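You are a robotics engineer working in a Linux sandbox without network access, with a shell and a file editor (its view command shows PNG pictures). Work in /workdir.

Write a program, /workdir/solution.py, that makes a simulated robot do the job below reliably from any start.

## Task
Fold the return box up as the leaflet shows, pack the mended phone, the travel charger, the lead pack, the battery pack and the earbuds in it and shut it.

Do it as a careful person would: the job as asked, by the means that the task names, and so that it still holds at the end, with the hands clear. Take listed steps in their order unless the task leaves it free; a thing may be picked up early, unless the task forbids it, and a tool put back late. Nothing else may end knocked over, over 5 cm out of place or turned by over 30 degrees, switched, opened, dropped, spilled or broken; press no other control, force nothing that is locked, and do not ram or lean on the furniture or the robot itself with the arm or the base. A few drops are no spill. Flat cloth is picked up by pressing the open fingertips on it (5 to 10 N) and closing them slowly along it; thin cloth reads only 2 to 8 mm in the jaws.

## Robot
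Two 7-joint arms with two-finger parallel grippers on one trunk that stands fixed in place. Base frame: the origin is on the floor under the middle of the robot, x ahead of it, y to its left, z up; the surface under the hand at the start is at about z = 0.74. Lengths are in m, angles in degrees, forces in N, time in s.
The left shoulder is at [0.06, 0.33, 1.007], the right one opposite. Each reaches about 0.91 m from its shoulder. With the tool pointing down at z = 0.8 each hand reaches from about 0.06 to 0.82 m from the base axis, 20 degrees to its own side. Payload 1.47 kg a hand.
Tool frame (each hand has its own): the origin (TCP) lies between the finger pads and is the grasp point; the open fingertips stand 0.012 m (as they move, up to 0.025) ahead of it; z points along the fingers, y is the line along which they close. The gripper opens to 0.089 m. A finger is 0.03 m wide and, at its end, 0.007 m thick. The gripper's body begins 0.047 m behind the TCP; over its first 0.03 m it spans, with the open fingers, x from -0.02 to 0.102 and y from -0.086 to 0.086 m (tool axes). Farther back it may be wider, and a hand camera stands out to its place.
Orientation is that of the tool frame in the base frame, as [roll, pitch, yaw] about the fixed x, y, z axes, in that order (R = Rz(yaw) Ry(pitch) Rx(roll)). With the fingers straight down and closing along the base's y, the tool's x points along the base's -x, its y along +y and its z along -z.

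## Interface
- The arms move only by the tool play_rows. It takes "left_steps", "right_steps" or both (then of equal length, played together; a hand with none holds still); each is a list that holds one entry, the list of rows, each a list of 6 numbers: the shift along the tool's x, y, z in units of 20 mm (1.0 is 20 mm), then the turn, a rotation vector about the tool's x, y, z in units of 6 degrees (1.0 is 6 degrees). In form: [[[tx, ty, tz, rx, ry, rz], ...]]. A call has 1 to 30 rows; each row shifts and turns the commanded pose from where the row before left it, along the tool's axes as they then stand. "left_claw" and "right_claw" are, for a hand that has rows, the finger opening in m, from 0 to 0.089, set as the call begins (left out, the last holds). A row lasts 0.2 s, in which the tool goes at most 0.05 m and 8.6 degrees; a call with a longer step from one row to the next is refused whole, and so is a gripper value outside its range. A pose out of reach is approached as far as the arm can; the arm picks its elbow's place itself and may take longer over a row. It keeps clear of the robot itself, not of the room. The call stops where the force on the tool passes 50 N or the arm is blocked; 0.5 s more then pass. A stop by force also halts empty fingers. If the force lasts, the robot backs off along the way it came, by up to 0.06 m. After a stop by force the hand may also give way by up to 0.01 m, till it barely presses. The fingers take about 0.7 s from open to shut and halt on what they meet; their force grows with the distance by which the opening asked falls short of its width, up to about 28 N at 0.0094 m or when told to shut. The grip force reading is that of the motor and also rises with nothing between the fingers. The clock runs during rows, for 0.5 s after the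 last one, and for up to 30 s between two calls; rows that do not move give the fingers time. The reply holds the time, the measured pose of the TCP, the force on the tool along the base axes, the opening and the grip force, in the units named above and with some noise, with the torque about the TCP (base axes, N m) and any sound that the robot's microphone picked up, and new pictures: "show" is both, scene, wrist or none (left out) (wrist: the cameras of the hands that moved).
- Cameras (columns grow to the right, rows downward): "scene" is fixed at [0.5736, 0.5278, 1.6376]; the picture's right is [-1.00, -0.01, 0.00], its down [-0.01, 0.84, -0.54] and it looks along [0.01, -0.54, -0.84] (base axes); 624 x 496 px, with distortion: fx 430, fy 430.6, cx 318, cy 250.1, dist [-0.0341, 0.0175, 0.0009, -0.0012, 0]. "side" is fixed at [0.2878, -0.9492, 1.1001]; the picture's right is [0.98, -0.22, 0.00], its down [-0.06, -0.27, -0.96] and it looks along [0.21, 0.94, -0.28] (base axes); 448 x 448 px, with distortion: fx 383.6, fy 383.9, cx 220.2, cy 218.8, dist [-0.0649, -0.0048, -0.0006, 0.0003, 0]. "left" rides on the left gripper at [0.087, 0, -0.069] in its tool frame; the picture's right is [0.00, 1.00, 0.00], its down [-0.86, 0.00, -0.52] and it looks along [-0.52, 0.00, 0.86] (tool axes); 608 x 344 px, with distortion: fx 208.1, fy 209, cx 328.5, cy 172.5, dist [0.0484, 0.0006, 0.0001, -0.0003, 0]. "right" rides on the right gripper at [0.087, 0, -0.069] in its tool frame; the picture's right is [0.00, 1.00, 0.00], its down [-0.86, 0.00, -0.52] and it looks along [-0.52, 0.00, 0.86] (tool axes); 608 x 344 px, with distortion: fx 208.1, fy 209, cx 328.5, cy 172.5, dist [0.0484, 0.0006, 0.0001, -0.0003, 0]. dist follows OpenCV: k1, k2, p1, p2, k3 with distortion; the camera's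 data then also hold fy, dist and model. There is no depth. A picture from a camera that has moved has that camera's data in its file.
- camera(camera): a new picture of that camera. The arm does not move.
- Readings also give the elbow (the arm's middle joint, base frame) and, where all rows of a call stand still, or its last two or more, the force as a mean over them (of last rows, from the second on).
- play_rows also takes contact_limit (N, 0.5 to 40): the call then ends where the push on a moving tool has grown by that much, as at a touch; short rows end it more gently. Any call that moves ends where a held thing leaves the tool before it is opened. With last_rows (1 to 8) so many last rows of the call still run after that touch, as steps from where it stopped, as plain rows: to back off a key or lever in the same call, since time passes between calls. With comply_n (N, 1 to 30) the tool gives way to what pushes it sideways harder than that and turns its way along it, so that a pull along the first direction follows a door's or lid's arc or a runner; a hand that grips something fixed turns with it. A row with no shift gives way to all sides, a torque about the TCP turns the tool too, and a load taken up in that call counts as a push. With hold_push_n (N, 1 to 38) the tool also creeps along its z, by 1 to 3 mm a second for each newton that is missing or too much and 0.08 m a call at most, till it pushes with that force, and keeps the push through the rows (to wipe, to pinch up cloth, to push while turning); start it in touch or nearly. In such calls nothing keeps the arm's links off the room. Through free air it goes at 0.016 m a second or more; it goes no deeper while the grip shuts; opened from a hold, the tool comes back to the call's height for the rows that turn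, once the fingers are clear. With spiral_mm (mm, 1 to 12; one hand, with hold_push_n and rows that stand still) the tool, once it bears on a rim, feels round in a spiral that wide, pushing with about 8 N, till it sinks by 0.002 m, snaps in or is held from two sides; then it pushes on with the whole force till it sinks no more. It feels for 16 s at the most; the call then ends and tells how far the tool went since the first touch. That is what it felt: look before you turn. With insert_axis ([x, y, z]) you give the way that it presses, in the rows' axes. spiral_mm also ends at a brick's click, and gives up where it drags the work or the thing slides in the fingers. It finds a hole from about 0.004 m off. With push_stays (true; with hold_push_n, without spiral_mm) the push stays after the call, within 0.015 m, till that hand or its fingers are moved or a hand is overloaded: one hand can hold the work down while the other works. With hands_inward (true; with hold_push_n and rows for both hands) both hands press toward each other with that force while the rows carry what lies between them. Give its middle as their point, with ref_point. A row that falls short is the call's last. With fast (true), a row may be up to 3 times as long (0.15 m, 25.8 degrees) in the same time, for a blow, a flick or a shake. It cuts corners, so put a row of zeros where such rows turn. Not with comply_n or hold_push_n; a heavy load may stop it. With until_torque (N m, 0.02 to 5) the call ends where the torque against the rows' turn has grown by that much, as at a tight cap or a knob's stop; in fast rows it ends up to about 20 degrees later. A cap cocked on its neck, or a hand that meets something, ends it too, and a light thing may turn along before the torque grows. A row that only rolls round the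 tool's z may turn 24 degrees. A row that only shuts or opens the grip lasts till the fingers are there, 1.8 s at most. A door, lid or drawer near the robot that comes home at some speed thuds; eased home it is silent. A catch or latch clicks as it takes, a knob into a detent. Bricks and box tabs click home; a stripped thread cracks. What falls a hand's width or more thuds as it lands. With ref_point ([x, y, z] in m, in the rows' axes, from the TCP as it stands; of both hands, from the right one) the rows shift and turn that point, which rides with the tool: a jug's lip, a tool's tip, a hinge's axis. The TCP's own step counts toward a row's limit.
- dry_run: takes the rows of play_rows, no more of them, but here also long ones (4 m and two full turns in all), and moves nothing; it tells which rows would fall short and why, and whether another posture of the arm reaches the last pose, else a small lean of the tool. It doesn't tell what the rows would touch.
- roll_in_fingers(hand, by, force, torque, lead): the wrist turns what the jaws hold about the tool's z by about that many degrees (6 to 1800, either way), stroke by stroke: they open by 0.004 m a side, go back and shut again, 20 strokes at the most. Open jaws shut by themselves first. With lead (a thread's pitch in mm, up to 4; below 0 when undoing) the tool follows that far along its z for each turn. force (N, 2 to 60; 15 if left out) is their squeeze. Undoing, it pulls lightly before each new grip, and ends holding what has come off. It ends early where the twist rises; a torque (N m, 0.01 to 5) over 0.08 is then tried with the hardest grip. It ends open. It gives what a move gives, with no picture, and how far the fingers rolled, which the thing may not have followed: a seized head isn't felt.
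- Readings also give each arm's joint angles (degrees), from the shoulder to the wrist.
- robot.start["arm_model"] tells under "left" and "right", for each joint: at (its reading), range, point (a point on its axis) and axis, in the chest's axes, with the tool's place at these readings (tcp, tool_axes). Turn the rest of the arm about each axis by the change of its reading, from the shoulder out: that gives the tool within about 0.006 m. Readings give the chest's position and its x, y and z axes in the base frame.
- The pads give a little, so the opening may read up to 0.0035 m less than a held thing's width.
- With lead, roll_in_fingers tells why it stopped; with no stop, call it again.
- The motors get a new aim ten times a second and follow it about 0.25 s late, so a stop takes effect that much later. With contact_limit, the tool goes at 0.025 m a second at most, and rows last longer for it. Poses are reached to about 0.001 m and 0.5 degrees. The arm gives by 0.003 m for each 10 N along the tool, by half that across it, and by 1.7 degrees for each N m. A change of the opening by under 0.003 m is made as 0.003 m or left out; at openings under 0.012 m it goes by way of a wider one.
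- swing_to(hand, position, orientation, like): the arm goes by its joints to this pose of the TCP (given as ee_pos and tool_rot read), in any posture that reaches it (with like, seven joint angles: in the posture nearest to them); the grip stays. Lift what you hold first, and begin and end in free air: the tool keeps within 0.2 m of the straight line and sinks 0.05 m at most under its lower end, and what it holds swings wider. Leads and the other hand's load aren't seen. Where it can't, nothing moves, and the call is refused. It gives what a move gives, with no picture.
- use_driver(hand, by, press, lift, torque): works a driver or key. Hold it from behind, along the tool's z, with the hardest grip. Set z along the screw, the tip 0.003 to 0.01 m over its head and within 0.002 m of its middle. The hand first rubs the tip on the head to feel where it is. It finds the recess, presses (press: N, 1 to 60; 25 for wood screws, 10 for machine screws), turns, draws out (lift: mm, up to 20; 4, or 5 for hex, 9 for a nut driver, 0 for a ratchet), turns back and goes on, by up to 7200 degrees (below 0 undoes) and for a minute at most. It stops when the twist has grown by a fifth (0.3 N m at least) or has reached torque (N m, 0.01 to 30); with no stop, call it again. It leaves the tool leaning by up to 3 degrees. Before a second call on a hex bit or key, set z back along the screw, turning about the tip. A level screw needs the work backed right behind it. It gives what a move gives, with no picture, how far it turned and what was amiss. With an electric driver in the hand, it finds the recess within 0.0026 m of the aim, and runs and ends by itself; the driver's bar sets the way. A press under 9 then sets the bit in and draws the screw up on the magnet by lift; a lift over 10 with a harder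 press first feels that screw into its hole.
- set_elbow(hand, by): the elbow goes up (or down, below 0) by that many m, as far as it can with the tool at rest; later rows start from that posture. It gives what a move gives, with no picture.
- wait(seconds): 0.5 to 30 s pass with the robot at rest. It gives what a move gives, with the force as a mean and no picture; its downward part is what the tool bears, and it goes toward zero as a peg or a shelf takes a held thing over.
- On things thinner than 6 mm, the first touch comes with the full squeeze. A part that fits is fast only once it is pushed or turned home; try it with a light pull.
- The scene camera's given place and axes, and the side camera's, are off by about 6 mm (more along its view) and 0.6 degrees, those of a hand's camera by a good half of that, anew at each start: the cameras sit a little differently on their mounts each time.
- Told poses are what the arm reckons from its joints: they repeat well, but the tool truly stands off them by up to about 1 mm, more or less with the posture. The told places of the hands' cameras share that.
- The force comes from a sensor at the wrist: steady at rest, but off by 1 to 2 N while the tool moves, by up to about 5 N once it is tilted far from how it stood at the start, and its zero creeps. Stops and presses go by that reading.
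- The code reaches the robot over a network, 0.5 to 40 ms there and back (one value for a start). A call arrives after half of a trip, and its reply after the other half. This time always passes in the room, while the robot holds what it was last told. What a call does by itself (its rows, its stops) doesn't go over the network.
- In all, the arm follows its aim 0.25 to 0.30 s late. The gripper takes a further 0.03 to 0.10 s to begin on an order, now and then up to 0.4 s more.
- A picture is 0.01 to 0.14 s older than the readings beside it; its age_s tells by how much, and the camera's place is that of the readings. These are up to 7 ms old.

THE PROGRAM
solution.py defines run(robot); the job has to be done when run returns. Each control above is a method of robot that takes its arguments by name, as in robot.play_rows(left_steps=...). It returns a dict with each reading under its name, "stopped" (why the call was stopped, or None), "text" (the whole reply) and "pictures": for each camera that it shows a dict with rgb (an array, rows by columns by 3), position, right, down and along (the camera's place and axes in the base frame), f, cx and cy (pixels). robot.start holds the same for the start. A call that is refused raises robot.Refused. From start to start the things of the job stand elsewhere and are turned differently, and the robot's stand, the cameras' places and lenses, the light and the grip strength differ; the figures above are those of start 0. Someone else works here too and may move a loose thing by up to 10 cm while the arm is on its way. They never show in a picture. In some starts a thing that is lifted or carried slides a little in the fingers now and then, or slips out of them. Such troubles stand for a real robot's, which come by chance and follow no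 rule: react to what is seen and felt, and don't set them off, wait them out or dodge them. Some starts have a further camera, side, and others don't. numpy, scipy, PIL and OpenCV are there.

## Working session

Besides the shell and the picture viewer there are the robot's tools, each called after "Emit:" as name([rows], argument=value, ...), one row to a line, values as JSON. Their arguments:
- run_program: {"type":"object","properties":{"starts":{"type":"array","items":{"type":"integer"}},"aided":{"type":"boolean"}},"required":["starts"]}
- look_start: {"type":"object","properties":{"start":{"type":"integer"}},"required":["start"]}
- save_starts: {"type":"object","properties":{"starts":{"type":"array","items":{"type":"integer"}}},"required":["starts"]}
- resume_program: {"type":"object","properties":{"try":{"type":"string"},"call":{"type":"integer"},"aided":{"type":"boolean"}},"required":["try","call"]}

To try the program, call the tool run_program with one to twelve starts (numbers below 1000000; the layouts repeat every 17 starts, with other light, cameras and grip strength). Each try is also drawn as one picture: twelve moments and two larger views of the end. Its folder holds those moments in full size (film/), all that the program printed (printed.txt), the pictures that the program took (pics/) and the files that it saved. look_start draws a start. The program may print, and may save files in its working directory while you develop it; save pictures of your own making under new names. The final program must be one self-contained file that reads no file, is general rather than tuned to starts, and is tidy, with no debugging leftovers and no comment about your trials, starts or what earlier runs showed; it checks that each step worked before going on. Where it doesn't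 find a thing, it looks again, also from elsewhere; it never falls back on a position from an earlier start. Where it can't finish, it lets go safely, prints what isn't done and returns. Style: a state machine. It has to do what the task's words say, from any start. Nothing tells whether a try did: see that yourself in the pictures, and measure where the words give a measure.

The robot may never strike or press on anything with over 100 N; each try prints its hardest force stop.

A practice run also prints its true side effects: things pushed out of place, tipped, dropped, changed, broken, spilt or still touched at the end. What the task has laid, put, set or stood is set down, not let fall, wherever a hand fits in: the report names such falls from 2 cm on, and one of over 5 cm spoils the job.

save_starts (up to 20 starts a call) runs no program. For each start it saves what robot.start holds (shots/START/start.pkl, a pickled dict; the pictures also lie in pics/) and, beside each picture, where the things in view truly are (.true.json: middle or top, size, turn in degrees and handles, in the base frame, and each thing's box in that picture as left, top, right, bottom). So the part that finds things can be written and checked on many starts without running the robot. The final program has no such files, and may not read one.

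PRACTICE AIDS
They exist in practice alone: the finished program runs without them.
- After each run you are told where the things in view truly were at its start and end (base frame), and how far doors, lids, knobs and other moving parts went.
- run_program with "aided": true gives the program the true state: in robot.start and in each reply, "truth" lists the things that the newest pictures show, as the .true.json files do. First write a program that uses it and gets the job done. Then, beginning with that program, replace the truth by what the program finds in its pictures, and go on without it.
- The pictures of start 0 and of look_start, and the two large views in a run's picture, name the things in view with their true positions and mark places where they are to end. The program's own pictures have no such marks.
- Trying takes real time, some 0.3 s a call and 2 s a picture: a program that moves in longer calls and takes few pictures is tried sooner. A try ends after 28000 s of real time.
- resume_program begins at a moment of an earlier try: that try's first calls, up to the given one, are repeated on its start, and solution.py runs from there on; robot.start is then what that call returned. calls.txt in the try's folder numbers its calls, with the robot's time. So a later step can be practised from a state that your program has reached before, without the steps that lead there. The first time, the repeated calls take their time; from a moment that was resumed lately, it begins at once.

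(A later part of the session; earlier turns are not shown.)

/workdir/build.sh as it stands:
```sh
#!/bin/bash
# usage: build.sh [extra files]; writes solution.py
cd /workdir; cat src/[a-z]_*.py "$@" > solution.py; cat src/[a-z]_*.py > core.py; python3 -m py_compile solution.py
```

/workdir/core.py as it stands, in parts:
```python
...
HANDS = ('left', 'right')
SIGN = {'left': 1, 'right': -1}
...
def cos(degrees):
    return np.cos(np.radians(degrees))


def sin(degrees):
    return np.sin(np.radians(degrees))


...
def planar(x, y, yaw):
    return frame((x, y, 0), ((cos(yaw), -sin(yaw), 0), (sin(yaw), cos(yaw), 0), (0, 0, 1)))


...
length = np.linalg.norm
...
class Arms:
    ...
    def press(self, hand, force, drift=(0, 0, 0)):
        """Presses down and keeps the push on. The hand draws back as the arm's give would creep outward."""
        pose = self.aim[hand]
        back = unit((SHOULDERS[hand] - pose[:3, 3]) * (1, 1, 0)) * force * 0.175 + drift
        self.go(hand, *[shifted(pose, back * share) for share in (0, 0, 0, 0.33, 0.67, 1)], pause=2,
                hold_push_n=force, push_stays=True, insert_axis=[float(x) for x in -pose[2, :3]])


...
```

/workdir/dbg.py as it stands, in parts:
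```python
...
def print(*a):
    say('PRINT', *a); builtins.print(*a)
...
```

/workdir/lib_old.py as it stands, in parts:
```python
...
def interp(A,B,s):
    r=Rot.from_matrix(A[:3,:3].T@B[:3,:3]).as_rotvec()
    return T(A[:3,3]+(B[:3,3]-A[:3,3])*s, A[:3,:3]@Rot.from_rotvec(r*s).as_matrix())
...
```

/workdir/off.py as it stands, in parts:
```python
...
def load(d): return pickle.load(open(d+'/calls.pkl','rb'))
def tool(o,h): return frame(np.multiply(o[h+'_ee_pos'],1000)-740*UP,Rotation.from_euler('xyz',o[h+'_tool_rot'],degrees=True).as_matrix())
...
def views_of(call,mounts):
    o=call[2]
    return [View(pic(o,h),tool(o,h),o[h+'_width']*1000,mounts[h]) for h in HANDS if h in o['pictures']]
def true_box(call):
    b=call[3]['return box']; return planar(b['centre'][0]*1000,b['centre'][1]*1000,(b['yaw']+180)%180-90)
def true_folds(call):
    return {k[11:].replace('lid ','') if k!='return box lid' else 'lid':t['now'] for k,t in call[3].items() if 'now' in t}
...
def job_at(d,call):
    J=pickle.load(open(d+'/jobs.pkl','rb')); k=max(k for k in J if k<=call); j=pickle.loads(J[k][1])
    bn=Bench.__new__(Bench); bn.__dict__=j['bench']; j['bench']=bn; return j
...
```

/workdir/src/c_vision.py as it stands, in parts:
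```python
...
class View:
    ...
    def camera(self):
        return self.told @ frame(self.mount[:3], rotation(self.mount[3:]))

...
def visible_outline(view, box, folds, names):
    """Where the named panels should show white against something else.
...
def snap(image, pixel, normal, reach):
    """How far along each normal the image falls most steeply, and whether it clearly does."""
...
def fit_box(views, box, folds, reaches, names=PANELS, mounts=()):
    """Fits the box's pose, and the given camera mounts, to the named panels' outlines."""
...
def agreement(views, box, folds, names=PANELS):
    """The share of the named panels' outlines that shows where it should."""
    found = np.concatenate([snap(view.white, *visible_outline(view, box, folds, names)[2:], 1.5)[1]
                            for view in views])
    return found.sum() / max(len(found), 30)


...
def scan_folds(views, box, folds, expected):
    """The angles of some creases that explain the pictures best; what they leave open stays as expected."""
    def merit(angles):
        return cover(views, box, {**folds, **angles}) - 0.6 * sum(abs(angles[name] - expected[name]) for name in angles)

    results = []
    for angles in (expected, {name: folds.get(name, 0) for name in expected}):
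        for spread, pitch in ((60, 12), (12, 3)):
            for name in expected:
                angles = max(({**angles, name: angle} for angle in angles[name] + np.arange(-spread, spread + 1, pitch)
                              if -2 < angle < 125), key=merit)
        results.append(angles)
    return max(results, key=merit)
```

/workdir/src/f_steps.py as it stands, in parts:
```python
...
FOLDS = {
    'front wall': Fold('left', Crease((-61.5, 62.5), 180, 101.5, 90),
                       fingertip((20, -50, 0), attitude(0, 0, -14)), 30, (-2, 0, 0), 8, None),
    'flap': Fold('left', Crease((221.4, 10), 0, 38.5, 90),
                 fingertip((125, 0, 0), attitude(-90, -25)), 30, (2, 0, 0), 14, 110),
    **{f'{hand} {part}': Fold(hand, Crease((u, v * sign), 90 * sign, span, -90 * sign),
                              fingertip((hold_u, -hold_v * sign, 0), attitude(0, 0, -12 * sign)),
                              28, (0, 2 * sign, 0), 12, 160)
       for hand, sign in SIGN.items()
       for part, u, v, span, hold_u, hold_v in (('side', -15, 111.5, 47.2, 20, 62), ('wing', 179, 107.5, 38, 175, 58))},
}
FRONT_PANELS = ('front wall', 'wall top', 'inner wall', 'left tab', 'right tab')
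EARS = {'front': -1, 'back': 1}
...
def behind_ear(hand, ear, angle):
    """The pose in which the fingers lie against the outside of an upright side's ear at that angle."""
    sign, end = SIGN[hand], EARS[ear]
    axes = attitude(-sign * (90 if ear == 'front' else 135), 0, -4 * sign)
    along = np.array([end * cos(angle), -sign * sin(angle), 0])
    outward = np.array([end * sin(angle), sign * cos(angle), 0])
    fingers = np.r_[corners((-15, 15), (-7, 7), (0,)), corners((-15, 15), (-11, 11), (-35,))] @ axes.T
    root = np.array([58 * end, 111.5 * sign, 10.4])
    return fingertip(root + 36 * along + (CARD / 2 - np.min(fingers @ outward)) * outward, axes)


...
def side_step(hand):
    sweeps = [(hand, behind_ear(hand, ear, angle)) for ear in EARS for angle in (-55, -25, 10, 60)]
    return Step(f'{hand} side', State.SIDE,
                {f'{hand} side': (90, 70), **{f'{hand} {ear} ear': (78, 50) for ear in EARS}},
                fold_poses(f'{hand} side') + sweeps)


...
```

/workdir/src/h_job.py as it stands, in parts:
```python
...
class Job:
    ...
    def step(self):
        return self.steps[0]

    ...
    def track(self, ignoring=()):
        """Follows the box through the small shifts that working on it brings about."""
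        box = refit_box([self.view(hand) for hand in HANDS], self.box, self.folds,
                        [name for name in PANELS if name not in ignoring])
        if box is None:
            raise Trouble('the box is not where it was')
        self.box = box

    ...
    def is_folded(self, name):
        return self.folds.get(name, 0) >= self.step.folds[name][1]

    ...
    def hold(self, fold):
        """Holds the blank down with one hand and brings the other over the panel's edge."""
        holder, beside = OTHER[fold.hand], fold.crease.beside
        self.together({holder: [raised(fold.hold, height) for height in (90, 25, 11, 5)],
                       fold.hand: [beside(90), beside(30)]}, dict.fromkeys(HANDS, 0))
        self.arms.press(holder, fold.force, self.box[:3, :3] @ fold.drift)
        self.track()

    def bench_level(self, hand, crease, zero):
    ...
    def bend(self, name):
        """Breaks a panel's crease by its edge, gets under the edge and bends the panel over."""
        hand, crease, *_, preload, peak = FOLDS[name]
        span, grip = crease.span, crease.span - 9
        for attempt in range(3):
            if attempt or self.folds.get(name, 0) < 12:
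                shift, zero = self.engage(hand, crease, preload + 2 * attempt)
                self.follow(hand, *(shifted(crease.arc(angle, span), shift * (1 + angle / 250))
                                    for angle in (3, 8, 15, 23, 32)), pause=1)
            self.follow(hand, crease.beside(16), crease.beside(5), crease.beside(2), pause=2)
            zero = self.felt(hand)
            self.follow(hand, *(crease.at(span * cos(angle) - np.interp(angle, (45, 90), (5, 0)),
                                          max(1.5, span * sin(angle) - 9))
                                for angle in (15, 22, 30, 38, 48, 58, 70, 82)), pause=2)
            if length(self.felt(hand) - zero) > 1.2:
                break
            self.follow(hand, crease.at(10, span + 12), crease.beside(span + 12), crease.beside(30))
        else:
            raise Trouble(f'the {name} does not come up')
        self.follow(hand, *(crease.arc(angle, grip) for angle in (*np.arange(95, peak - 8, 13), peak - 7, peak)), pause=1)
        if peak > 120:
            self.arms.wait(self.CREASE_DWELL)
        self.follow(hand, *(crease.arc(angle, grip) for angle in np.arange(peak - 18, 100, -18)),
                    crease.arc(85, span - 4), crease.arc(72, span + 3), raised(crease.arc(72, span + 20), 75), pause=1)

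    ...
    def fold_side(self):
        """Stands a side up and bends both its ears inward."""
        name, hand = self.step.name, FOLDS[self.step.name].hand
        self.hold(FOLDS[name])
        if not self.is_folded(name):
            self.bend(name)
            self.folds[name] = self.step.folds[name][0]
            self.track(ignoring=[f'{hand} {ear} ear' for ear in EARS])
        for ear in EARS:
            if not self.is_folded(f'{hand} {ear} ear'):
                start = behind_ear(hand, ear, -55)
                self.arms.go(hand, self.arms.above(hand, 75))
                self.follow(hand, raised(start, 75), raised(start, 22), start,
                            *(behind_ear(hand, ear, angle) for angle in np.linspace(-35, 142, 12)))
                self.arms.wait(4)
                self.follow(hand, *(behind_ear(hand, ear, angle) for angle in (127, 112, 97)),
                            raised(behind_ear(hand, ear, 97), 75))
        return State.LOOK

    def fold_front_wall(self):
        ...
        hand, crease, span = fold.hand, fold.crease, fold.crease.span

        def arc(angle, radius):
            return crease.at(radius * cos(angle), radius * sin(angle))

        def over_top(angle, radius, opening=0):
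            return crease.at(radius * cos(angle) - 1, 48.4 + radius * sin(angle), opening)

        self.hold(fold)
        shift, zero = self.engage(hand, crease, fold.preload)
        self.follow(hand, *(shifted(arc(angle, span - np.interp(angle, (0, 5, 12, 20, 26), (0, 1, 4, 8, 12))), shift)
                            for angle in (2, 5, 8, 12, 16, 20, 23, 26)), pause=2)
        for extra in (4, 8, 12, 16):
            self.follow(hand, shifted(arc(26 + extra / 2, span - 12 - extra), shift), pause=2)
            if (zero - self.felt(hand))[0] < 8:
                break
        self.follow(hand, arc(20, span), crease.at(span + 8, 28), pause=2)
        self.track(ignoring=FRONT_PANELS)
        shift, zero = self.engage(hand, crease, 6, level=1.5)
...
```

View /workdir/v/a.png

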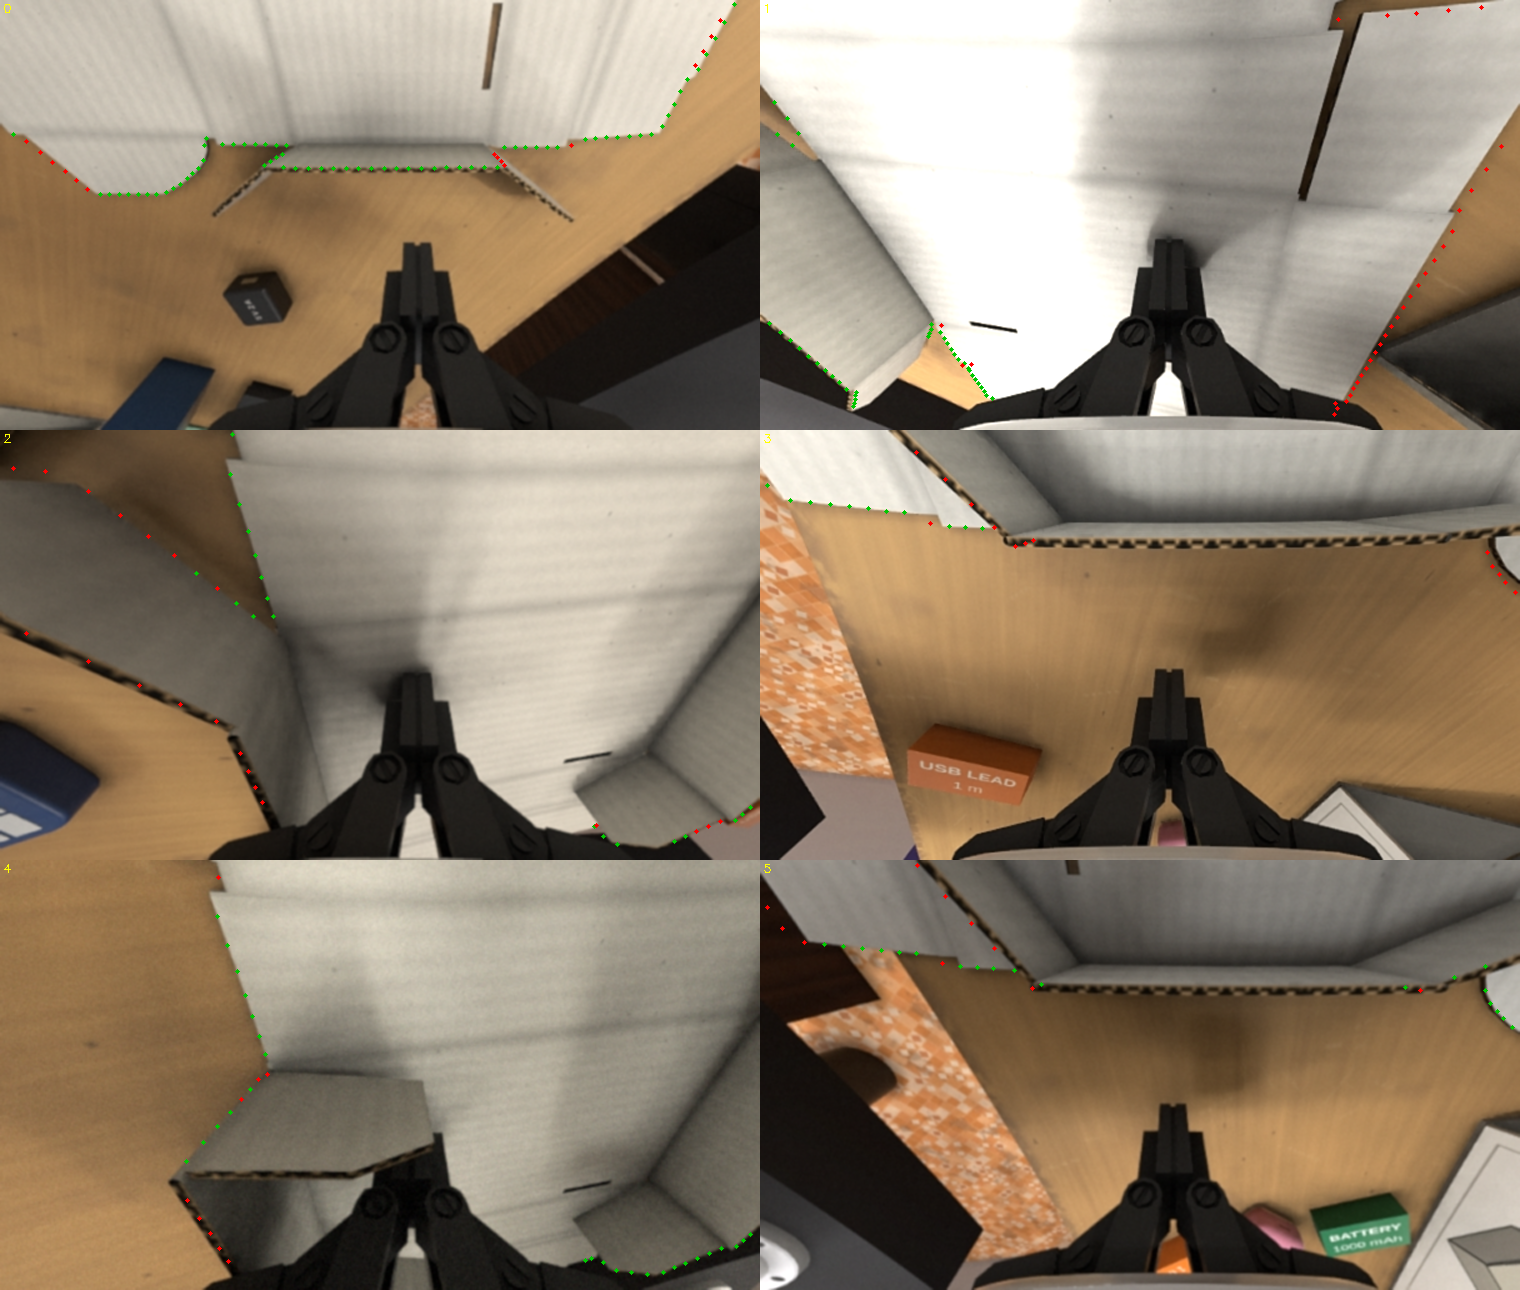

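```bash
cd /workdir && python3 - <<'EOF'
def rep(a,b):
    global s
    assert s.count(a)==1,(s.count(a),a)
    s=s.replace(a,b)
p='src/c_vision.py'; s=open(p).read()
rep('''    found = np.concatenate([snap(view.white, *visible_outline(view, box, folds, names)[2:], 1.5)[1]
                            for view in views])
''','''    found = np.concatenate([snap(view.white, *visible_outline(view, box, folds, names)[2:],
                                 round(500 / view.camera[2, 3] + 0.5))[1] for view in views])
''')
rep("if -2 < angle < 125), key=merit)","if -45 * name.endswith('ear') - 2 < angle < 125), key=merit)")
open(p,'w').write(s)
p='src/h_job.py'; s=open(p).read()
rep('''        self.hold(FOLDS[name])
        if not self.is_folded(name):
            self.bend(name)
            self.folds[name] = self.step.folds[name][0]
            self.track(ignoring=[f'{hand} {ear} ear' for ear in EARS])
''','''        self.hold(FOLDS[name])
        if not self.is_folded(name):
            self.bend(name)
''')
rep('''        self.arms.press(holder, fold.force, self.box[:3, :3] @ fold.drift)
        self.track()
''','''        self.arms.press(holder, fold.force, self.box[:3, :3] @ fold.drift)
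''')
rep('''        span, grip = crease.span, crease.span - 9
''','''        span, grip = crease.span, crease.span - 9
        self.track()
''')
rep('''        self.hold(fold)
        shift, zero''','''        self.hold(fold)
        self.track(ignoring=FRONT_PANELS[1:] if self.folds.get('wall top') else ())
        shift, zero''')
rep("start = behind_ear(hand, ear, -55)","start = behind_ear(hand, ear, -45)")
rep("np.linspace(-35, 142, 12)","np.linspace(-30, 142, 12)")
open(p,'w').write(s)
p='src/f_steps.py'; s=open(p).read()
rep('''28, (0, 2 * sign, 0), 12, 160)
       for hand, sign in SIGN.items()
       for part, u, v, span, hold_u, hold_v in (('side', -15, 111.5, 47.2, 20, 62), ('wing', 179, 107.5, 38, 175, 58))},''',
'''28, (0, 2 * sign, 0), 12, peak)
       for hand, sign in SIGN.items()
       for part, u, v, span, hold_u, hold_v, peak in (('side', -15, 111.5, 47.2, 20, 62, 148),
                                                      ('wing', 179, 107.8, 38, 175, 58, 160))},''')
rep("root = np.array([58 * end, 111.5 * sign, 10.4])","root = np.array([58 * end, 111.5 * sign, np.interp(angle, (0, 100), (9, 22))])")
rep("{f'{hand} side': (90, 70),","{f'{hand} side': (82, 66),")
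rep("for angle in (-55, -25, 10, 60)]","for angle in (-45, -20, 10, 60)]")
rep('''    """The pose in which the fingers lie against the outside of an upright side's ear at that angle."""''',
'''    """The pose in which the fingers lie against the outside of an upright side's ear at that angle.

    They rise as the ear turns, which keeps its lower edge from digging into the card below.
    """''')
open(p,'w').write(s)
EOF
./build.sh dbg.py; cat > t10.py <<'EOF'
from off import *
rng=np.random.default_rng(0)
for d in ('runs/038_start11','runs/039_start102','runs/039_start103'):
  c=load(d)
  cams=[i for i,x in enumerate(c) if x[2]['pictures'] and any(h in x[2]['pictures'] for h in HANDS)]
  for a,b in zip(cams,cams[1:]):
    if b==a+1 and a>25 and tool(c[a][2],'right')[2,3]<100:
        j=job_at(d,a); m=j['mounts']
        V=views_of(c[a],m)+views_of(c[b],m); f=true_folds(c[b]); tb=true_box(c[b])
        out=[]
        for dd in (0,25,40,40,70):
            an=rng.uniform(0,360)
            box=fit_box(V,tb@planar(dd*cos(an),dd*sin(an),rng.normal()*dd/10),f,(12,5,2))
            out.append(f'{length((box-tb)[:2,3]):3.0f}mm {agreement(V,box,f):.2f}')
        print(d[-3:],a,' | '.join(out))
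EOF
python3 t10.py
```

```text
t11 39   2mm 0.97 |   3mm 0.82 |  41mm 0.22 |  41mm 0.12 |  70mm 0.12
t11 55   3mm 0.92 |   3mm 0.92 |  32mm 0.05 |   6mm 0.70 |  69mm 0.06
t11 71   1mm 0.95 |   2mm 0.95 |  40mm 0.02 |  19mm 0.58 |  62mm 0.08
t11 85   2mm 0.91 |  13mm 0.43 |  39mm 0.39 |  38mm 0.40 |  64mm 0.11
t11 111   1mm 0.87 |  14mm 0.44 |  59mm 0.27 |  26mm 0.23 |  64mm 0.18
t11 123   1mm 0.86 |   1mm 0.78 |  37mm 0.12 |  43mm 0.21 |  61mm 0.16
t11 139   1mm 0.90 |   1mm 0.89 |  24mm 0.23 |  22mm 0.26 |  61mm 0.22
t11 150   2mm 0.92 |  17mm 0.47 |  47mm 0.33 |  37mm 0.12 |  71mm 0.04
t11 185   1mm 0.92 |   5mm 0.68 |   3mm 0.93 |  72mm 0.25 |  74mm 0.13
t11 205   2mm 0.96 |  17mm 0.15 |  35mm 0.26 |  43mm 0.10 |  65mm 0.05
t11 227   1mm 0.91 |   2mm 0.85 |   1mm 0.92 |   3mm 0.89 |  93mm 0.09
102 38   2mm 0.91 |  12mm 0.29 |  50mm 0.05 |  29mm 0.36 |  71mm 0.08
102 58   2mm 0.80 |  15mm 0.62 |  39mm 0.24 |  45mm 0.16 |  83mm 0.17
102 72   2mm 0.81 |  13mm 0.41 |  34mm 0.06 |  40mm 0.06 |  70mm 0.08
102 88   3mm 0.83 |   4mm 0.45 |  45mm 0.13 |  39mm 0.03 |  64mm 0.06
102 98   3mm 0.74 |  11mm 0.23 |  28mm 0.14 |  43mm 0.07 |  68mm 0.00
102 108   3mm 0.81 |  28mm 0.15 |  12mm 0.11 |  48mm 0.12 |  76mm 0.03
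103 38   1mm 0.96 |  20mm 0.17 |  22mm 0.02 |  41mm 0.05 |  60mm 0.15
103 67   1mm 0.87 |   1mm 0.87 |  29mm 0.19 |  32mm 0.10 |  73mm 0.06
103 96   0mm 0.75 |  13mm 0.22 |  37mm 0.22 |  41mm 0.02 |  86mm 0.19
103 106   0mm 0.76 |  19mm 0.10 |  43mm 0.03 |  39mm 0.04 |  72mm 0.15
103 116   0mm 0.76 |  13mm 0.32 |  34mm 0.04 |   6mm 0.26 |  80mm 0.08
```

Emit:
run_program(starts=[102,103,104,105], aided=true)

```text
start 102: the program ran to its end; ended at 291 s after 205 calls; force stops 0; side effects: none; picture: runs/041_start102/film.png
truly, at the start (base frame, m): return box middle [0.567, 0.0, 0.741], turned -59.0 degrees; mended phone middle [0.384, 0.333, 0.748], turned 27.0 degrees; return box inside top [0.569, 0.001, 0.743], turned -59.0 degrees; travel charger middle [0.543, 0.266, 0.751], turned -50.0 degrees; lead pack middle [0.384, -0.193, 0.75], turned -8.0 degrees; battery pack middle [0.475, -0.32, 0.748], turned 21.0 degrees; earbuds middle [0.554, -0.256, 0.751], turned -55.0 degrees; return box leaflet middle [0.737, -0.355, 0.873], turned -90.0 degrees; return box left side middle [0.497, 0.116, 0.741], turned to 0.0 degrees (shut 90.0, open 0.0); return box left front ear middle [0.423, 0.07, 0.741], turned to -0.0 degrees (shut 90.0, open 0.0); return box right front ear middle [0.563, -0.16, 0.741], turned to -0.0 degrees (shut 90.0, open 0.0); return box left back ear middle [0.57, 0.16, 0.741], turned to 0.0 degrees (shut 90.0, open 0.0); return box right side middle [0.638, -0.115, 0.741], turned to 0.0 degrees (shut 90.0, open 0.0); return box left lid wing middle [0.646, 0.194, 0.741], turned to 0.0 degrees (shut 90.0, open 0.0); return box front wall middle [0.495, -0.044, 0.741], turned to -0.0 degrees (shut 90.0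, open 0.0); return box wall top middle [0.472, -0.058, 0.741], turned to -0.0 degrees (shut 90.0, open 0.0)
truly, at the end (base frame, m): return box middle [0.429, 0.01, 0.742], turned -78.0 degrees; mended phone middle [0.384, 0.333, 0.748], turned 27.0 degrees; return box inside top [0.431, 0.011, 0.743], turned -78.0 degrees; travel charger middle [0.543, 0.266, 0.751], turned -50.0 degrees; lead pack middle [0.384, -0.193, 0.75], turned -8.0 degrees; battery pack middle [0.475, -0.32, 0.748], turned 21.0 degrees; earbuds middle [0.554, -0.256, 0.751], turned -55.0 degrees; return box inner wall middle [0.361, -0.004, 0.796], turned to 52.3 degrees (shut 90.0, open 0.0); return box wall top middle [0.341, -0.008, 0.782], turned to 48.6 degrees (shut 90.0, open 0.0); return box front wall middle [0.354, -0.005, 0.76], turned to 51.4 degrees (shut 90.0, open 0.0); return box left front ear middle [0.351, 0.081, 0.767], turned to 83.3 degrees (shut 90.0, open 0.0); return box left side middle [0.406, 0.122, 0.765], turned to 85.0 degrees (shut 90.0, open 0.0); return box right front ear middle [0.386, -0.085, 0.768], turned to 82.8 degrees (shut 90.0, open 0.0); return box left back ear middle [0.471, 0.109, 0.767], turned to 83.3 degrees (shut 90.0, open 0.0); return box right side middle [0.452, -0.101, 0.765], turned to 84.3 degrees (shut 90.0, open 0.0); return box back wall middle [0.512, 0.028, 0.742], turned to -0.0 degrees (shut 90.0, open 0.0)
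truly, parts that move: return box left side turns from 90 (shut) to 0 (open) degrees: 0 at the start, 0 to 145 on the way, 85 at the end; return box left front ear turns from 90 (shut) to 0 (open) degrees: -0 at the start, -24.8 to 137.5 on the way, 83.3 at the end; return box right front ear turns from 90 (shut) to 0 (open) degrees: -0 at the start, -22.2 to 138.2 on the way, 82.8 at the end; return box left back ear turns from 90 (shut) to 0 (open) degrees: 0 at the start, -24.8 to 145.6 on the way, 83.3 at the end; return box right side turns from 90 (shut) to 0 (open) degrees: 0 at the start, 0 to 144.1 on the way, 84.3 at the end; return box left lid wing turns from 90 (shut) to 0 (open) degrees: 0 at the start, 0 to 0 on the way, 0 at the end; return box front wall turns from 90 (shut) to 0 (open) degrees: -0 at the start, -0.2 to 91.2 on the way, 51.4 at the end; return box wall top turns from 90 (shut) to 0 (open) degrees: -0 at the start, -0.1 to 90.6 on the way, 48.6 at the end
FRONT_WALL (front wall): the arm was held up: out of reach
RECOVER (front wall): the arm was held up: out of reach
RECOVER (front wall): the arm was held up: out of reach
RECOVER (front wall): the arm was held up: out of reach
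RECOVER (front wall): the arm was held up: out of reach
RECOVER (front wall): the arm was held up: out of reach
RECOVER (front wall): the arm was held up: out of reach
RECOVER (front wall): the arm was held up: out of reach
RECOVER (front wall): the arm was held up: out of reach
RECOVER (front wall): the arm was held up: out of reach
RECOVER (front wall): the arm was held up: out of reach
RECOVER (front wall): the arm was held up: out of reach
RECOVER (front wall): the arm was held up: out of reach
RECOVER (front wall): the arm was held up: out of reach
RECOVER (front wall): the arm was held up: out of reach
RECOVER (front wall): the arm was held up: out of reach
RECOVER (front wall): the arm was held up: out of reach
RECOVER (front wall): the arm was held up: out of reach
RECOVER (front wall): the arm was held up: out of reach
RECOVER (front wall): the arm was held up: out of reach
RECOVER (front wall): the arm was held up: out of reach
RECOVER (front wall): the arm was held up: out of reach
RECOVER (front wall): the arm was held up: out of reach
RECOVER (front wall): the arm was held up: out of reach
RECOVER (front wall): the arm was held up: out of reach
RECOVER (front wall): the arm was held up: out of reach
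Not done: front wall, left wing, right wing, flap, raising the lid, packing, shutting the lid
The hands did not reach their rest: the arm was held up: out of reach

start 103: the program ran to its end; ended at 309 s after 209 calls; force stops 0; side effects: px lead on the floor; picture: runs/041_start103/film.png
truly, at the start (base frame, m): return box middle [0.47, -0.106, 0.741], turned -88.0 degrees; mended phone middle [0.393, 0.131, 0.748], turned 157.0 degrees; return box inside top [0.472, -0.106, 0.743], turned -88.0 degrees; travel charger middle [0.648, 0.107, 0.751], turned -15.0 degrees; lead pack middle [0.411, -0.424, 0.75], turned -148.0 degrees; battery pack middle [0.552, -0.388, 0.748], turned 17.0 degrees; earbuds middle [0.472, -0.337, 0.751], turned 130.0 degrees; return box right side middle [0.474, -0.241, 0.741], turned to 0.0 degrees (shut 90.0, open 0.0); return box right front ear middle [0.387, -0.244, 0.741], turned to -0.0 degrees (shut 90.0, open 0.0); return box right back ear middle [0.559, -0.239, 0.741], turned to 0.0 degrees (shut 90.0, open 0.0); return box left front ear middle [0.379, 0.026, 0.741], turned to -0.0 degrees (shut 90.0, open 0.0); return box right lid wing middle [0.642, -0.225, 0.741], turned to 0.0 degrees (shut 90.0, open 0.0); return box leaflet middle [0.704, -0.502, 0.873], turned -89.0 degrees; return box left side middle [0.466, 0.029, 0.741], turned to 0.0 degrees (shut 90.0, open 0.0); return box front wall middle [0.385, -0.109, 0.741], turned to -0.0 degrees (shut 90.0, open 0.0); return box back wall middle [0.555, -0.104, 0.741], turned to -0.0 degrees (shut 90.0, open 0.0)
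truly, at the end (base frame, m): return box middle [0.366, -0.26, 0.745], turned -178.0 degrees; mended phone middle [0.458, 0.175, 0.748], turned 160.0 degrees; return box inside top [0.366, -0.262, 0.747], turned -178.0 degrees; travel charger middle [0.648, 0.107, 0.751], turned -15.0 degrees; lead pack middle [0.393, -0.64, 0.019], turned -37.0 degrees; battery pack middle [0.383, -0.509, 0.748], turned 162.0 degrees; earbuds middle [0.458, -0.532, 0.751], turned -170.0 degrees; return box inner wall middle [0.361, -0.154, 0.796], turned to 12.9 degrees (shut 90.0, open 0.0); return box left front ear middle [0.449, -0.191, 0.769], turned to 76.7 degrees (shut 90.0, open 0.0); return box wall top middle [0.362, -0.157, 0.77], turned to 41.7 degrees (shut 90.0, open 0.0); return box front wall middle [0.363, -0.178, 0.754], turned to 33.7 degrees (shut 90.0, open 0.0); return box left side middle [0.48, -0.254, 0.77], turned to 83.7 degrees (shut 90.0, open 0.0); return box right front ear middle [0.275, -0.195, 0.768], turned to 72.1 degrees (shut 90.0, open 0.0); return box left back ear middle [0.456, -0.318, 0.775], turned to 80.4 degrees (shut 90.0, open 0.0); return box right side middle [0.251, -0.263, 0.767], turned to 80.6 degrees (shut 90.0, open 0.0); return box back wall middle [0.369, -0.345, 0.749], turned to 0.6 degrees (shut 90.0, open 0.0)
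truly, parts that move: return box right side turns from 90 (shut) to 0 (open) degrees: 0 at the start, 0 to 144.9 on the way, 80.6 at the end; return box right front ear turns from 90 (shut) to 0 (open) degrees: -0 at the start, -24.6 to 125.2 on the way, 72.1 at the end; return box right back ear turns from 90 (shut) to 0 (open) degrees: 0 at the start, -24.5 to 154.7 on the way, 88.6 at the end; return box left front ear turns from 90 (shut) to 0 (open) degrees: -0 at the start, -25.3 to 136.2 on the way, 76.7 at the end; return box right lid wing turns from 90 (shut) to 0 (open) degrees: 0 at the start, 0 to 0 on the way, 0 at the end; return box left side turns from 90 (shut) to 0 (open) degrees: 0 at the start, 0 to 145.2 on the way, 83.7 at the end; return box front wall turns from 90 (shut) to 0 (open) degrees: -0 at the start, -0.2 to 91.9 on the way, 33.7 at the end; return box back wall turns from 90 (shut) to 0 (open) degrees: -0 at the start, -0.6 to 0.6 on the way, 0.6 at the end
FRONT_WALL (front wall): the arm was held up: out of reach
RECOVER (front wall): the arm was held up: out of reach
RECOVER (front wall): the arm was held up: out of reach
RECOVER (front wall): the arm was held up: out of reach
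RECOVER (front wall): the arm was held up: out of reach
RECOVER (front wall): the arm was held up: out of reach
RECOVER (front wall): the arm was held up: out of reach
RECOVER (front wall): the arm was held up: out of reach
RECOVER (front wall): the arm was held up: out of reach
RECOVER (front wall): the arm was held up: out of reach
RECOVER (front wall): the arm was held up: out of reach
RECOVER (front wall): the arm was held up: out of reach
RECOVER (front wall): the arm was held up: out of reach
RECOVER (front wall): the arm was held up: out of reach
RECOVER (front wall): the arm was held up: out of reach
RECOVER (front wall): the arm was held up: out of reach
RECOVER (front wall): the arm was held up: out of reach
RECOVER (front wall): the arm was held up: out of reach
RECOVER (front wall): the arm was held up: out of reach
RECOVER (front wall): the arm was held up: out of reach
RECOVER (front wall): the arm was held up: out of reach
RECOVER (front wall): the arm was held up: out of reach
RECOVER (front wall): the arm was held up: out of reach
RECOVER (front wall): the arm was held up: out of reach
RECOVER (front wall): the arm was held up: out of reach
RECOVER (front wall): the arm was held up: out of reach
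Not done: front wall, left wing, right wing, flap, raising the lid, packing, shutting the lid
The hands did not reach their rest: the arm was held up: out of reach

start 104: the program ran to its end; ended at 322 s after 204 calls; force stops 0; side effects: px lead on the floor; px cell on the floor; px buds on the floor; picture: runs/041_start104/film.png
truly, at the start (base frame, m): return box middle [0.544, -0.044, 0.741], turned -68.0 degrees; mended phone middle [0.603, 0.241, 0.748], turned 157.0 degrees; return box inside top [0.545, -0.043, 0.743], turned -68.0 degrees; travel charger middle [0.502, 0.198, 0.751], turned 107.0 degrees; lead pack middle [0.441, -0.316, 0.75], turned -10.0 degrees; battery pack middle [0.563, -0.303, 0.748], turned -67.0 degrees; earbuds middle [0.633, -0.231, 0.751], turned -83.0 degrees; return box left side middle [0.493, 0.082, 0.741], turned to 0.0 degrees (shut 90.0, open 0.0); return box left front ear middle [0.412, 0.049, 0.741], turned to -0.0 degrees (shut 90.0, open 0.0); return box left back ear middle [0.572, 0.113, 0.741], turned to 0.0 degrees (shut 90.0, open 0.0); return box front wall middle [0.465, -0.075, 0.741], turned to -0.0 degrees (shut 90.0, open 0.0); return box right front ear middle [0.513, -0.201, 0.741], turned to -0.0 degrees (shut 90.0, open 0.0); return box inner wall middle [0.415, -0.095, 0.741], turned to -0.0 degrees (shut 90.0, open 0.0); return box wall top middle [0.44, -0.085, 0.741], turned to -0.0 degrees (shut 90.0, open 0.0); return box left lid wing middle [0.653, 0.134, 0.741], turned to 0.0 degrees (shut 90.0, open 0.0); return box back wall middle [0.623, -0.012, 0.741], turned to -0.0 degrees (shut 90.0, open 0.0)
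truly, at the end (base frame, m): return box middle [0.429, -0.209, 0.742], turned -172.0 degrees; mended phone middle [0.603, 0.241, 0.748], turned 157.0 degrees; return box inside top [0.429, -0.211, 0.743], turned -172.0 degrees; travel charger middle [0.502, 0.198, 0.751], turned 107.0 degrees; lead pack middle [0.447, -0.411, 0.01], turned -6.0 degrees; battery pack middle [0.503, -0.361, 0.008], turned -21.0 degrees; earbuds middle [-0.467, -0.289, 0.019], turned -63.0 degrees; return box inner wall middle [0.414, -0.105, 0.797], turned to 23.4 degrees (shut 90.0, open 0.0); return box left front ear middle [0.506, -0.131, 0.77], turned to 73.3 degrees (shut 90.0, open 0.0); return box wall top middle [0.414, -0.108, 0.771], turned to 27.3 degrees (shut 90.0, open 0.0); return box front wall middle [0.417, -0.129, 0.755], turned to 34.8 degrees (shut 90.0, open 0.0); return box left side middle [0.543, -0.193, 0.765], turned to 80.0 degrees (shut 90.0, open 0.0); return box right front ear middle [0.334, -0.157, 0.769], turned to 77.1 degrees (shut 90.0, open 0.0); return box left back ear middle [0.526, -0.255, 0.769], turned to 87.4 degrees (shut 90.0, open 0.0); return box right side middle [0.315, -0.225, 0.765], turned to 81.8 degrees (shut 90.0, open 0.0); return box back wall middle [0.441, -0.294, 0.742], turned to -0.0 degrees (shut 90.0, open 0.0)
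truly, parts that move: return box left side turns from 90 (shut) to 0 (open) degrees: 0 at the start, 0 to 143.1 on the way, 80 at the end; return box left front ear turns from 90 (shut) to 0 (open) degrees: -0 at the start, -19.6 to 129.4 on the way, 73.3 at the end; return box left back ear turns from 90 (shut) to 0 (open) degrees: 0 at the start, -19.6 to 153.1 on the way, 87.4 at the end; return box front wall turns from 90 (shut) to 0 (open) degrees: -0 at the start, -0.2 to 91.6 on the way, 34.8 at the end; return box right front ear turns from 90 (shut) to 0 (open) degrees: -0 at the start, -17.8 to 135.3 on the way, 77.1 at the end; return box inner wall turns from 90 (shut) to 0 (open) degrees: -0 at the start, -0 to 48.6 on the way, 23.4 at the end; return box wall top turns from 90 (shut) to 0 (open) degrees: -0 at the start, -0 to 54.3 on the way, 27.3 at the end; return box left lid wing turns from 90 (shut) to 0 (open) degrees: 0 at the start, 0 to 0.2 on the way, 0.1 at the end
PARK (right side): the earbuds is not between the fingers
FRONT_WALL (front wall): the arm was held up: out of reach
RECOVER (front wall): the arm was held up: out of reach
RECOVER (front wall): the arm was held up: out of reach
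RECOVER (front wall): the arm was held up: out of reach
RECOVER (front wall): the arm was held up: out of reach
RECOVER (front wall): the arm was held up: out of reach
RECOVER (front wall): the arm was held up: out of reach
RECOVER (front wall): the arm was held up: out of reach
RECOVER (front wall): the arm was held up: out of reach
RECOVER (front wall): the arm was held up: out of reach
RECOVER (front wall): the arm was held up: out of reach
RECOVER (front wall): the arm was held up: out of reach
RECOVER (front wall): the arm was held up: out of reach
RECOVER (front wall): the arm was held up: out of reach
RECOVER (front wall): the arm was held up: out of reach
RECOVER (front wall): the arm was held up: out of reach
RECOVER (front wall): the arm was held up: out of reach
RECOVER (front wall): the arm was held up: out of reach
RECOVER (front wall): the arm was held up: out of reach
RECOVER (front wall): the arm was held up: out of reach
RECOVER (front wall): the arm was held up: out of reach
RECOVER (front wall): the arm was held up: out of reach
RECOVER (front wall): the arm was held up: out of reach
RECOVER (front wall): the arm was held up: out of reach
RECOVER (front wall): the arm was held up: out of reach
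Not done: front wall, left wing, right wing, flap, raising the lid, packing, shutting the lid
The hands did not reach their rest: the arm was held up: out of reach

start 105: the program ran to its end; ended at 319 s after 207 calls; force stops 0; side effects: px lead on the floor; picture: runs/041_start105/film.png
truly, at the start (base frame, m): return box middle [0.49, 0.008, 0.741], turned -93.0 degrees; mended phone middle [0.486, 0.217, 0.748], turned 61.0 degrees; return box inside top [0.491, 0.008, 0.743], turned -93.0 degrees; travel charger middle [0.617, 0.27, 0.751], turned -141.0 degrees; lead pack middle [0.46, -0.296, 0.75], turned -52.0 degrees; battery pack middle [0.602, -0.211, 0.748], turned 92.0 degrees; earbuds middle [0.601, -0.31, 0.751], turned -92.0 degrees; return box left front ear middle [0.41, 0.148, 0.741], turned to -0.0 degrees (shut 90.0, open 0.0); return box left side middle [0.498, 0.143, 0.741], turned to 0.0 degrees (shut 90.0, open 0.0); return box front wall middle [0.405, 0.013, 0.741], turned to -0.0 degrees (shut 90.0, open 0.0); return box wall top middle [0.378, 0.014, 0.741], turned to -0.0 degrees (shut 90.0, open 0.0); return box left back ear middle [0.582, 0.138, 0.741], turned to 0.0 degrees (shut 90.0, open 0.0); return box inner wall middle [0.351, 0.016, 0.741], turned to -0.0 degrees (shut 90.0, open 0.0); return box back wall middle [0.575, 0.003, 0.741], turned to -0.0 degrees (shut 90.0, open 0.0); return box right front ear middle [0.395, -0.122, 0.741], turned to -0.0 degrees (shut 90.0, open 0.0); return box right side middle [0.482, -0.127, 0.741], turned to 0.0 degrees (shut 90.0, open 0.0)
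truly, at the end (base frame, m): return box middle [0.376, -0.106, 0.742], turned 175.0 degrees; mended phone middle [0.501, 0.289, 0.748], turned 74.0 degrees; return box inside top [0.376, -0.108, 0.743], turned 175.0 degrees; travel charger middle [0.617, 0.27, 0.751], turned -141.0 degrees; lead pack middle [0.474, -0.577, 0.01], turned 162.0 degrees; battery pack middle [0.493, -0.352, 0.748], turned -172.0 degrees; earbuds middle [0.601, -0.316, 0.751], turned -83.0 degrees; return box inner wall middle [0.385, 0.001, 0.795], turned to 38.0 degrees (shut 90.0, open 0.0); return box left front ear middle [0.471, -0.046, 0.77], turned to 70.7 degrees (shut 90.0, open 0.0); return box wall top middle [0.385, -0.003, 0.769], turned to 16.6 degrees (shut 90.0, open 0.0); return box front wall middle [0.383, -0.025, 0.754], turned to 32.3 degrees (shut 90.0, open 0.0); return box left side middle [0.492, -0.116, 0.765], turned to 78.5 degrees (shut 90.0, open 0.0); return box right front ear middle [0.284, -0.023, 0.772], turned to 55.2 degrees (shut 90.0, open 0.0); return box left back ear middle [0.461, -0.173, 0.77], turned to 86.9 degrees (shut 90.0, open 0.0); return box right side middle [0.256, -0.096, 0.763], turned to 67.2 degrees (shut 90.0, open 0.0); return box back wall middle [0.369, -0.191, 0.742], turned to -0.4 degrees (shut 90.0, open 0.0)
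truly, parts that move: return box left front ear turns from 90 (shut) to 0 (open) degrees: -0 at the start, -20.9 to 126.5 on the way, 70.7 at the end; return box left side turns from 90 (shut) to 0 (open) degrees: 0 at the start, 0 to 143.6 on the way, 78.5 at the end; return box front wall turns from 90 (shut) to 0 (open) degrees: -0 at the start, -0.2 to 91.3 on the way, 32.3 at the end; return box wall top turns from 90 (shut) to 0 (open) degrees: -0 at the start, -0.1 to 36 on the way, 16.6 at the end; return box left back ear turns from 90 (shut) to 0 (open) degrees: 0 at the start, -20.9 to 152.3 on the way, 86.9 at the end; return box inner wall turns from 90 (shut) to 0 (open) degrees: -0 at the start, -0.6 to 69.5 on the way, 38 at the end; return box back wall turns from 90 (shut) to 0 (open) degrees: -0 at the start, -0.4 to 0.5 on the way, -0.4 at the end; return box right front ear turns from 90 (shut) to 0 (open) degrees: -0 at the start, -19.4 to 97.7 on the way, 55.2 at the end
PARK (left side): the load left the fingers
FRONT_WALL (front wall): the arm was held up: out of reach
RECOVER (front wall): the arm was held up: out of reach
RECOVER (front wall): the arm was held up: out of reach
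RECOVER (front wall): the arm was held up: out of reach
RECOVER (front wall): the arm was held up: out of reach
RECOVER (front wall): the arm was held up: out of reach
RECOVER (front wall): the arm was held up: out of reach
RECOVER (front wall): the arm was held up: out of reach
RECOVER (front wall): the arm was held up: out of reach
RECOVER (front wall): the arm was held up: out of reach
RECOVER (front wall): the arm was held up: out of reach
RECOVER (front wall): the arm was held up: out of reach
RECOVER (front wall): the arm was held up: out of reach
RECOVER (front wall): the arm was held up: out of reach
RECOVER (front wall): the arm was held up: out of reach
RECOVER (front wall): the arm was held up: out of reach
RECOVER (front wall): the arm was held up: out of reach
RECOVER (front wall): the arm was held up: out of reach
RECOVER (front wall): the arm was held up: out of reach
RECOVER (front wall): the arm was held up: out of reach
RECOVER (front wall): the arm was held up: out of reach
RECOVER (front wall): the arm was held up: out of reach
RECOVER (front wall): the arm was held up: out of reach
RECOVER (front wall): the arm was held up: out of reach
RECOVER (front wall): the arm was held up: out of reach
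Not done: front wall, left wing, right wing, flap, raising the lid, packing, shutting the lid
The hands did not reach their rest: the arm was held up: out of reach
```

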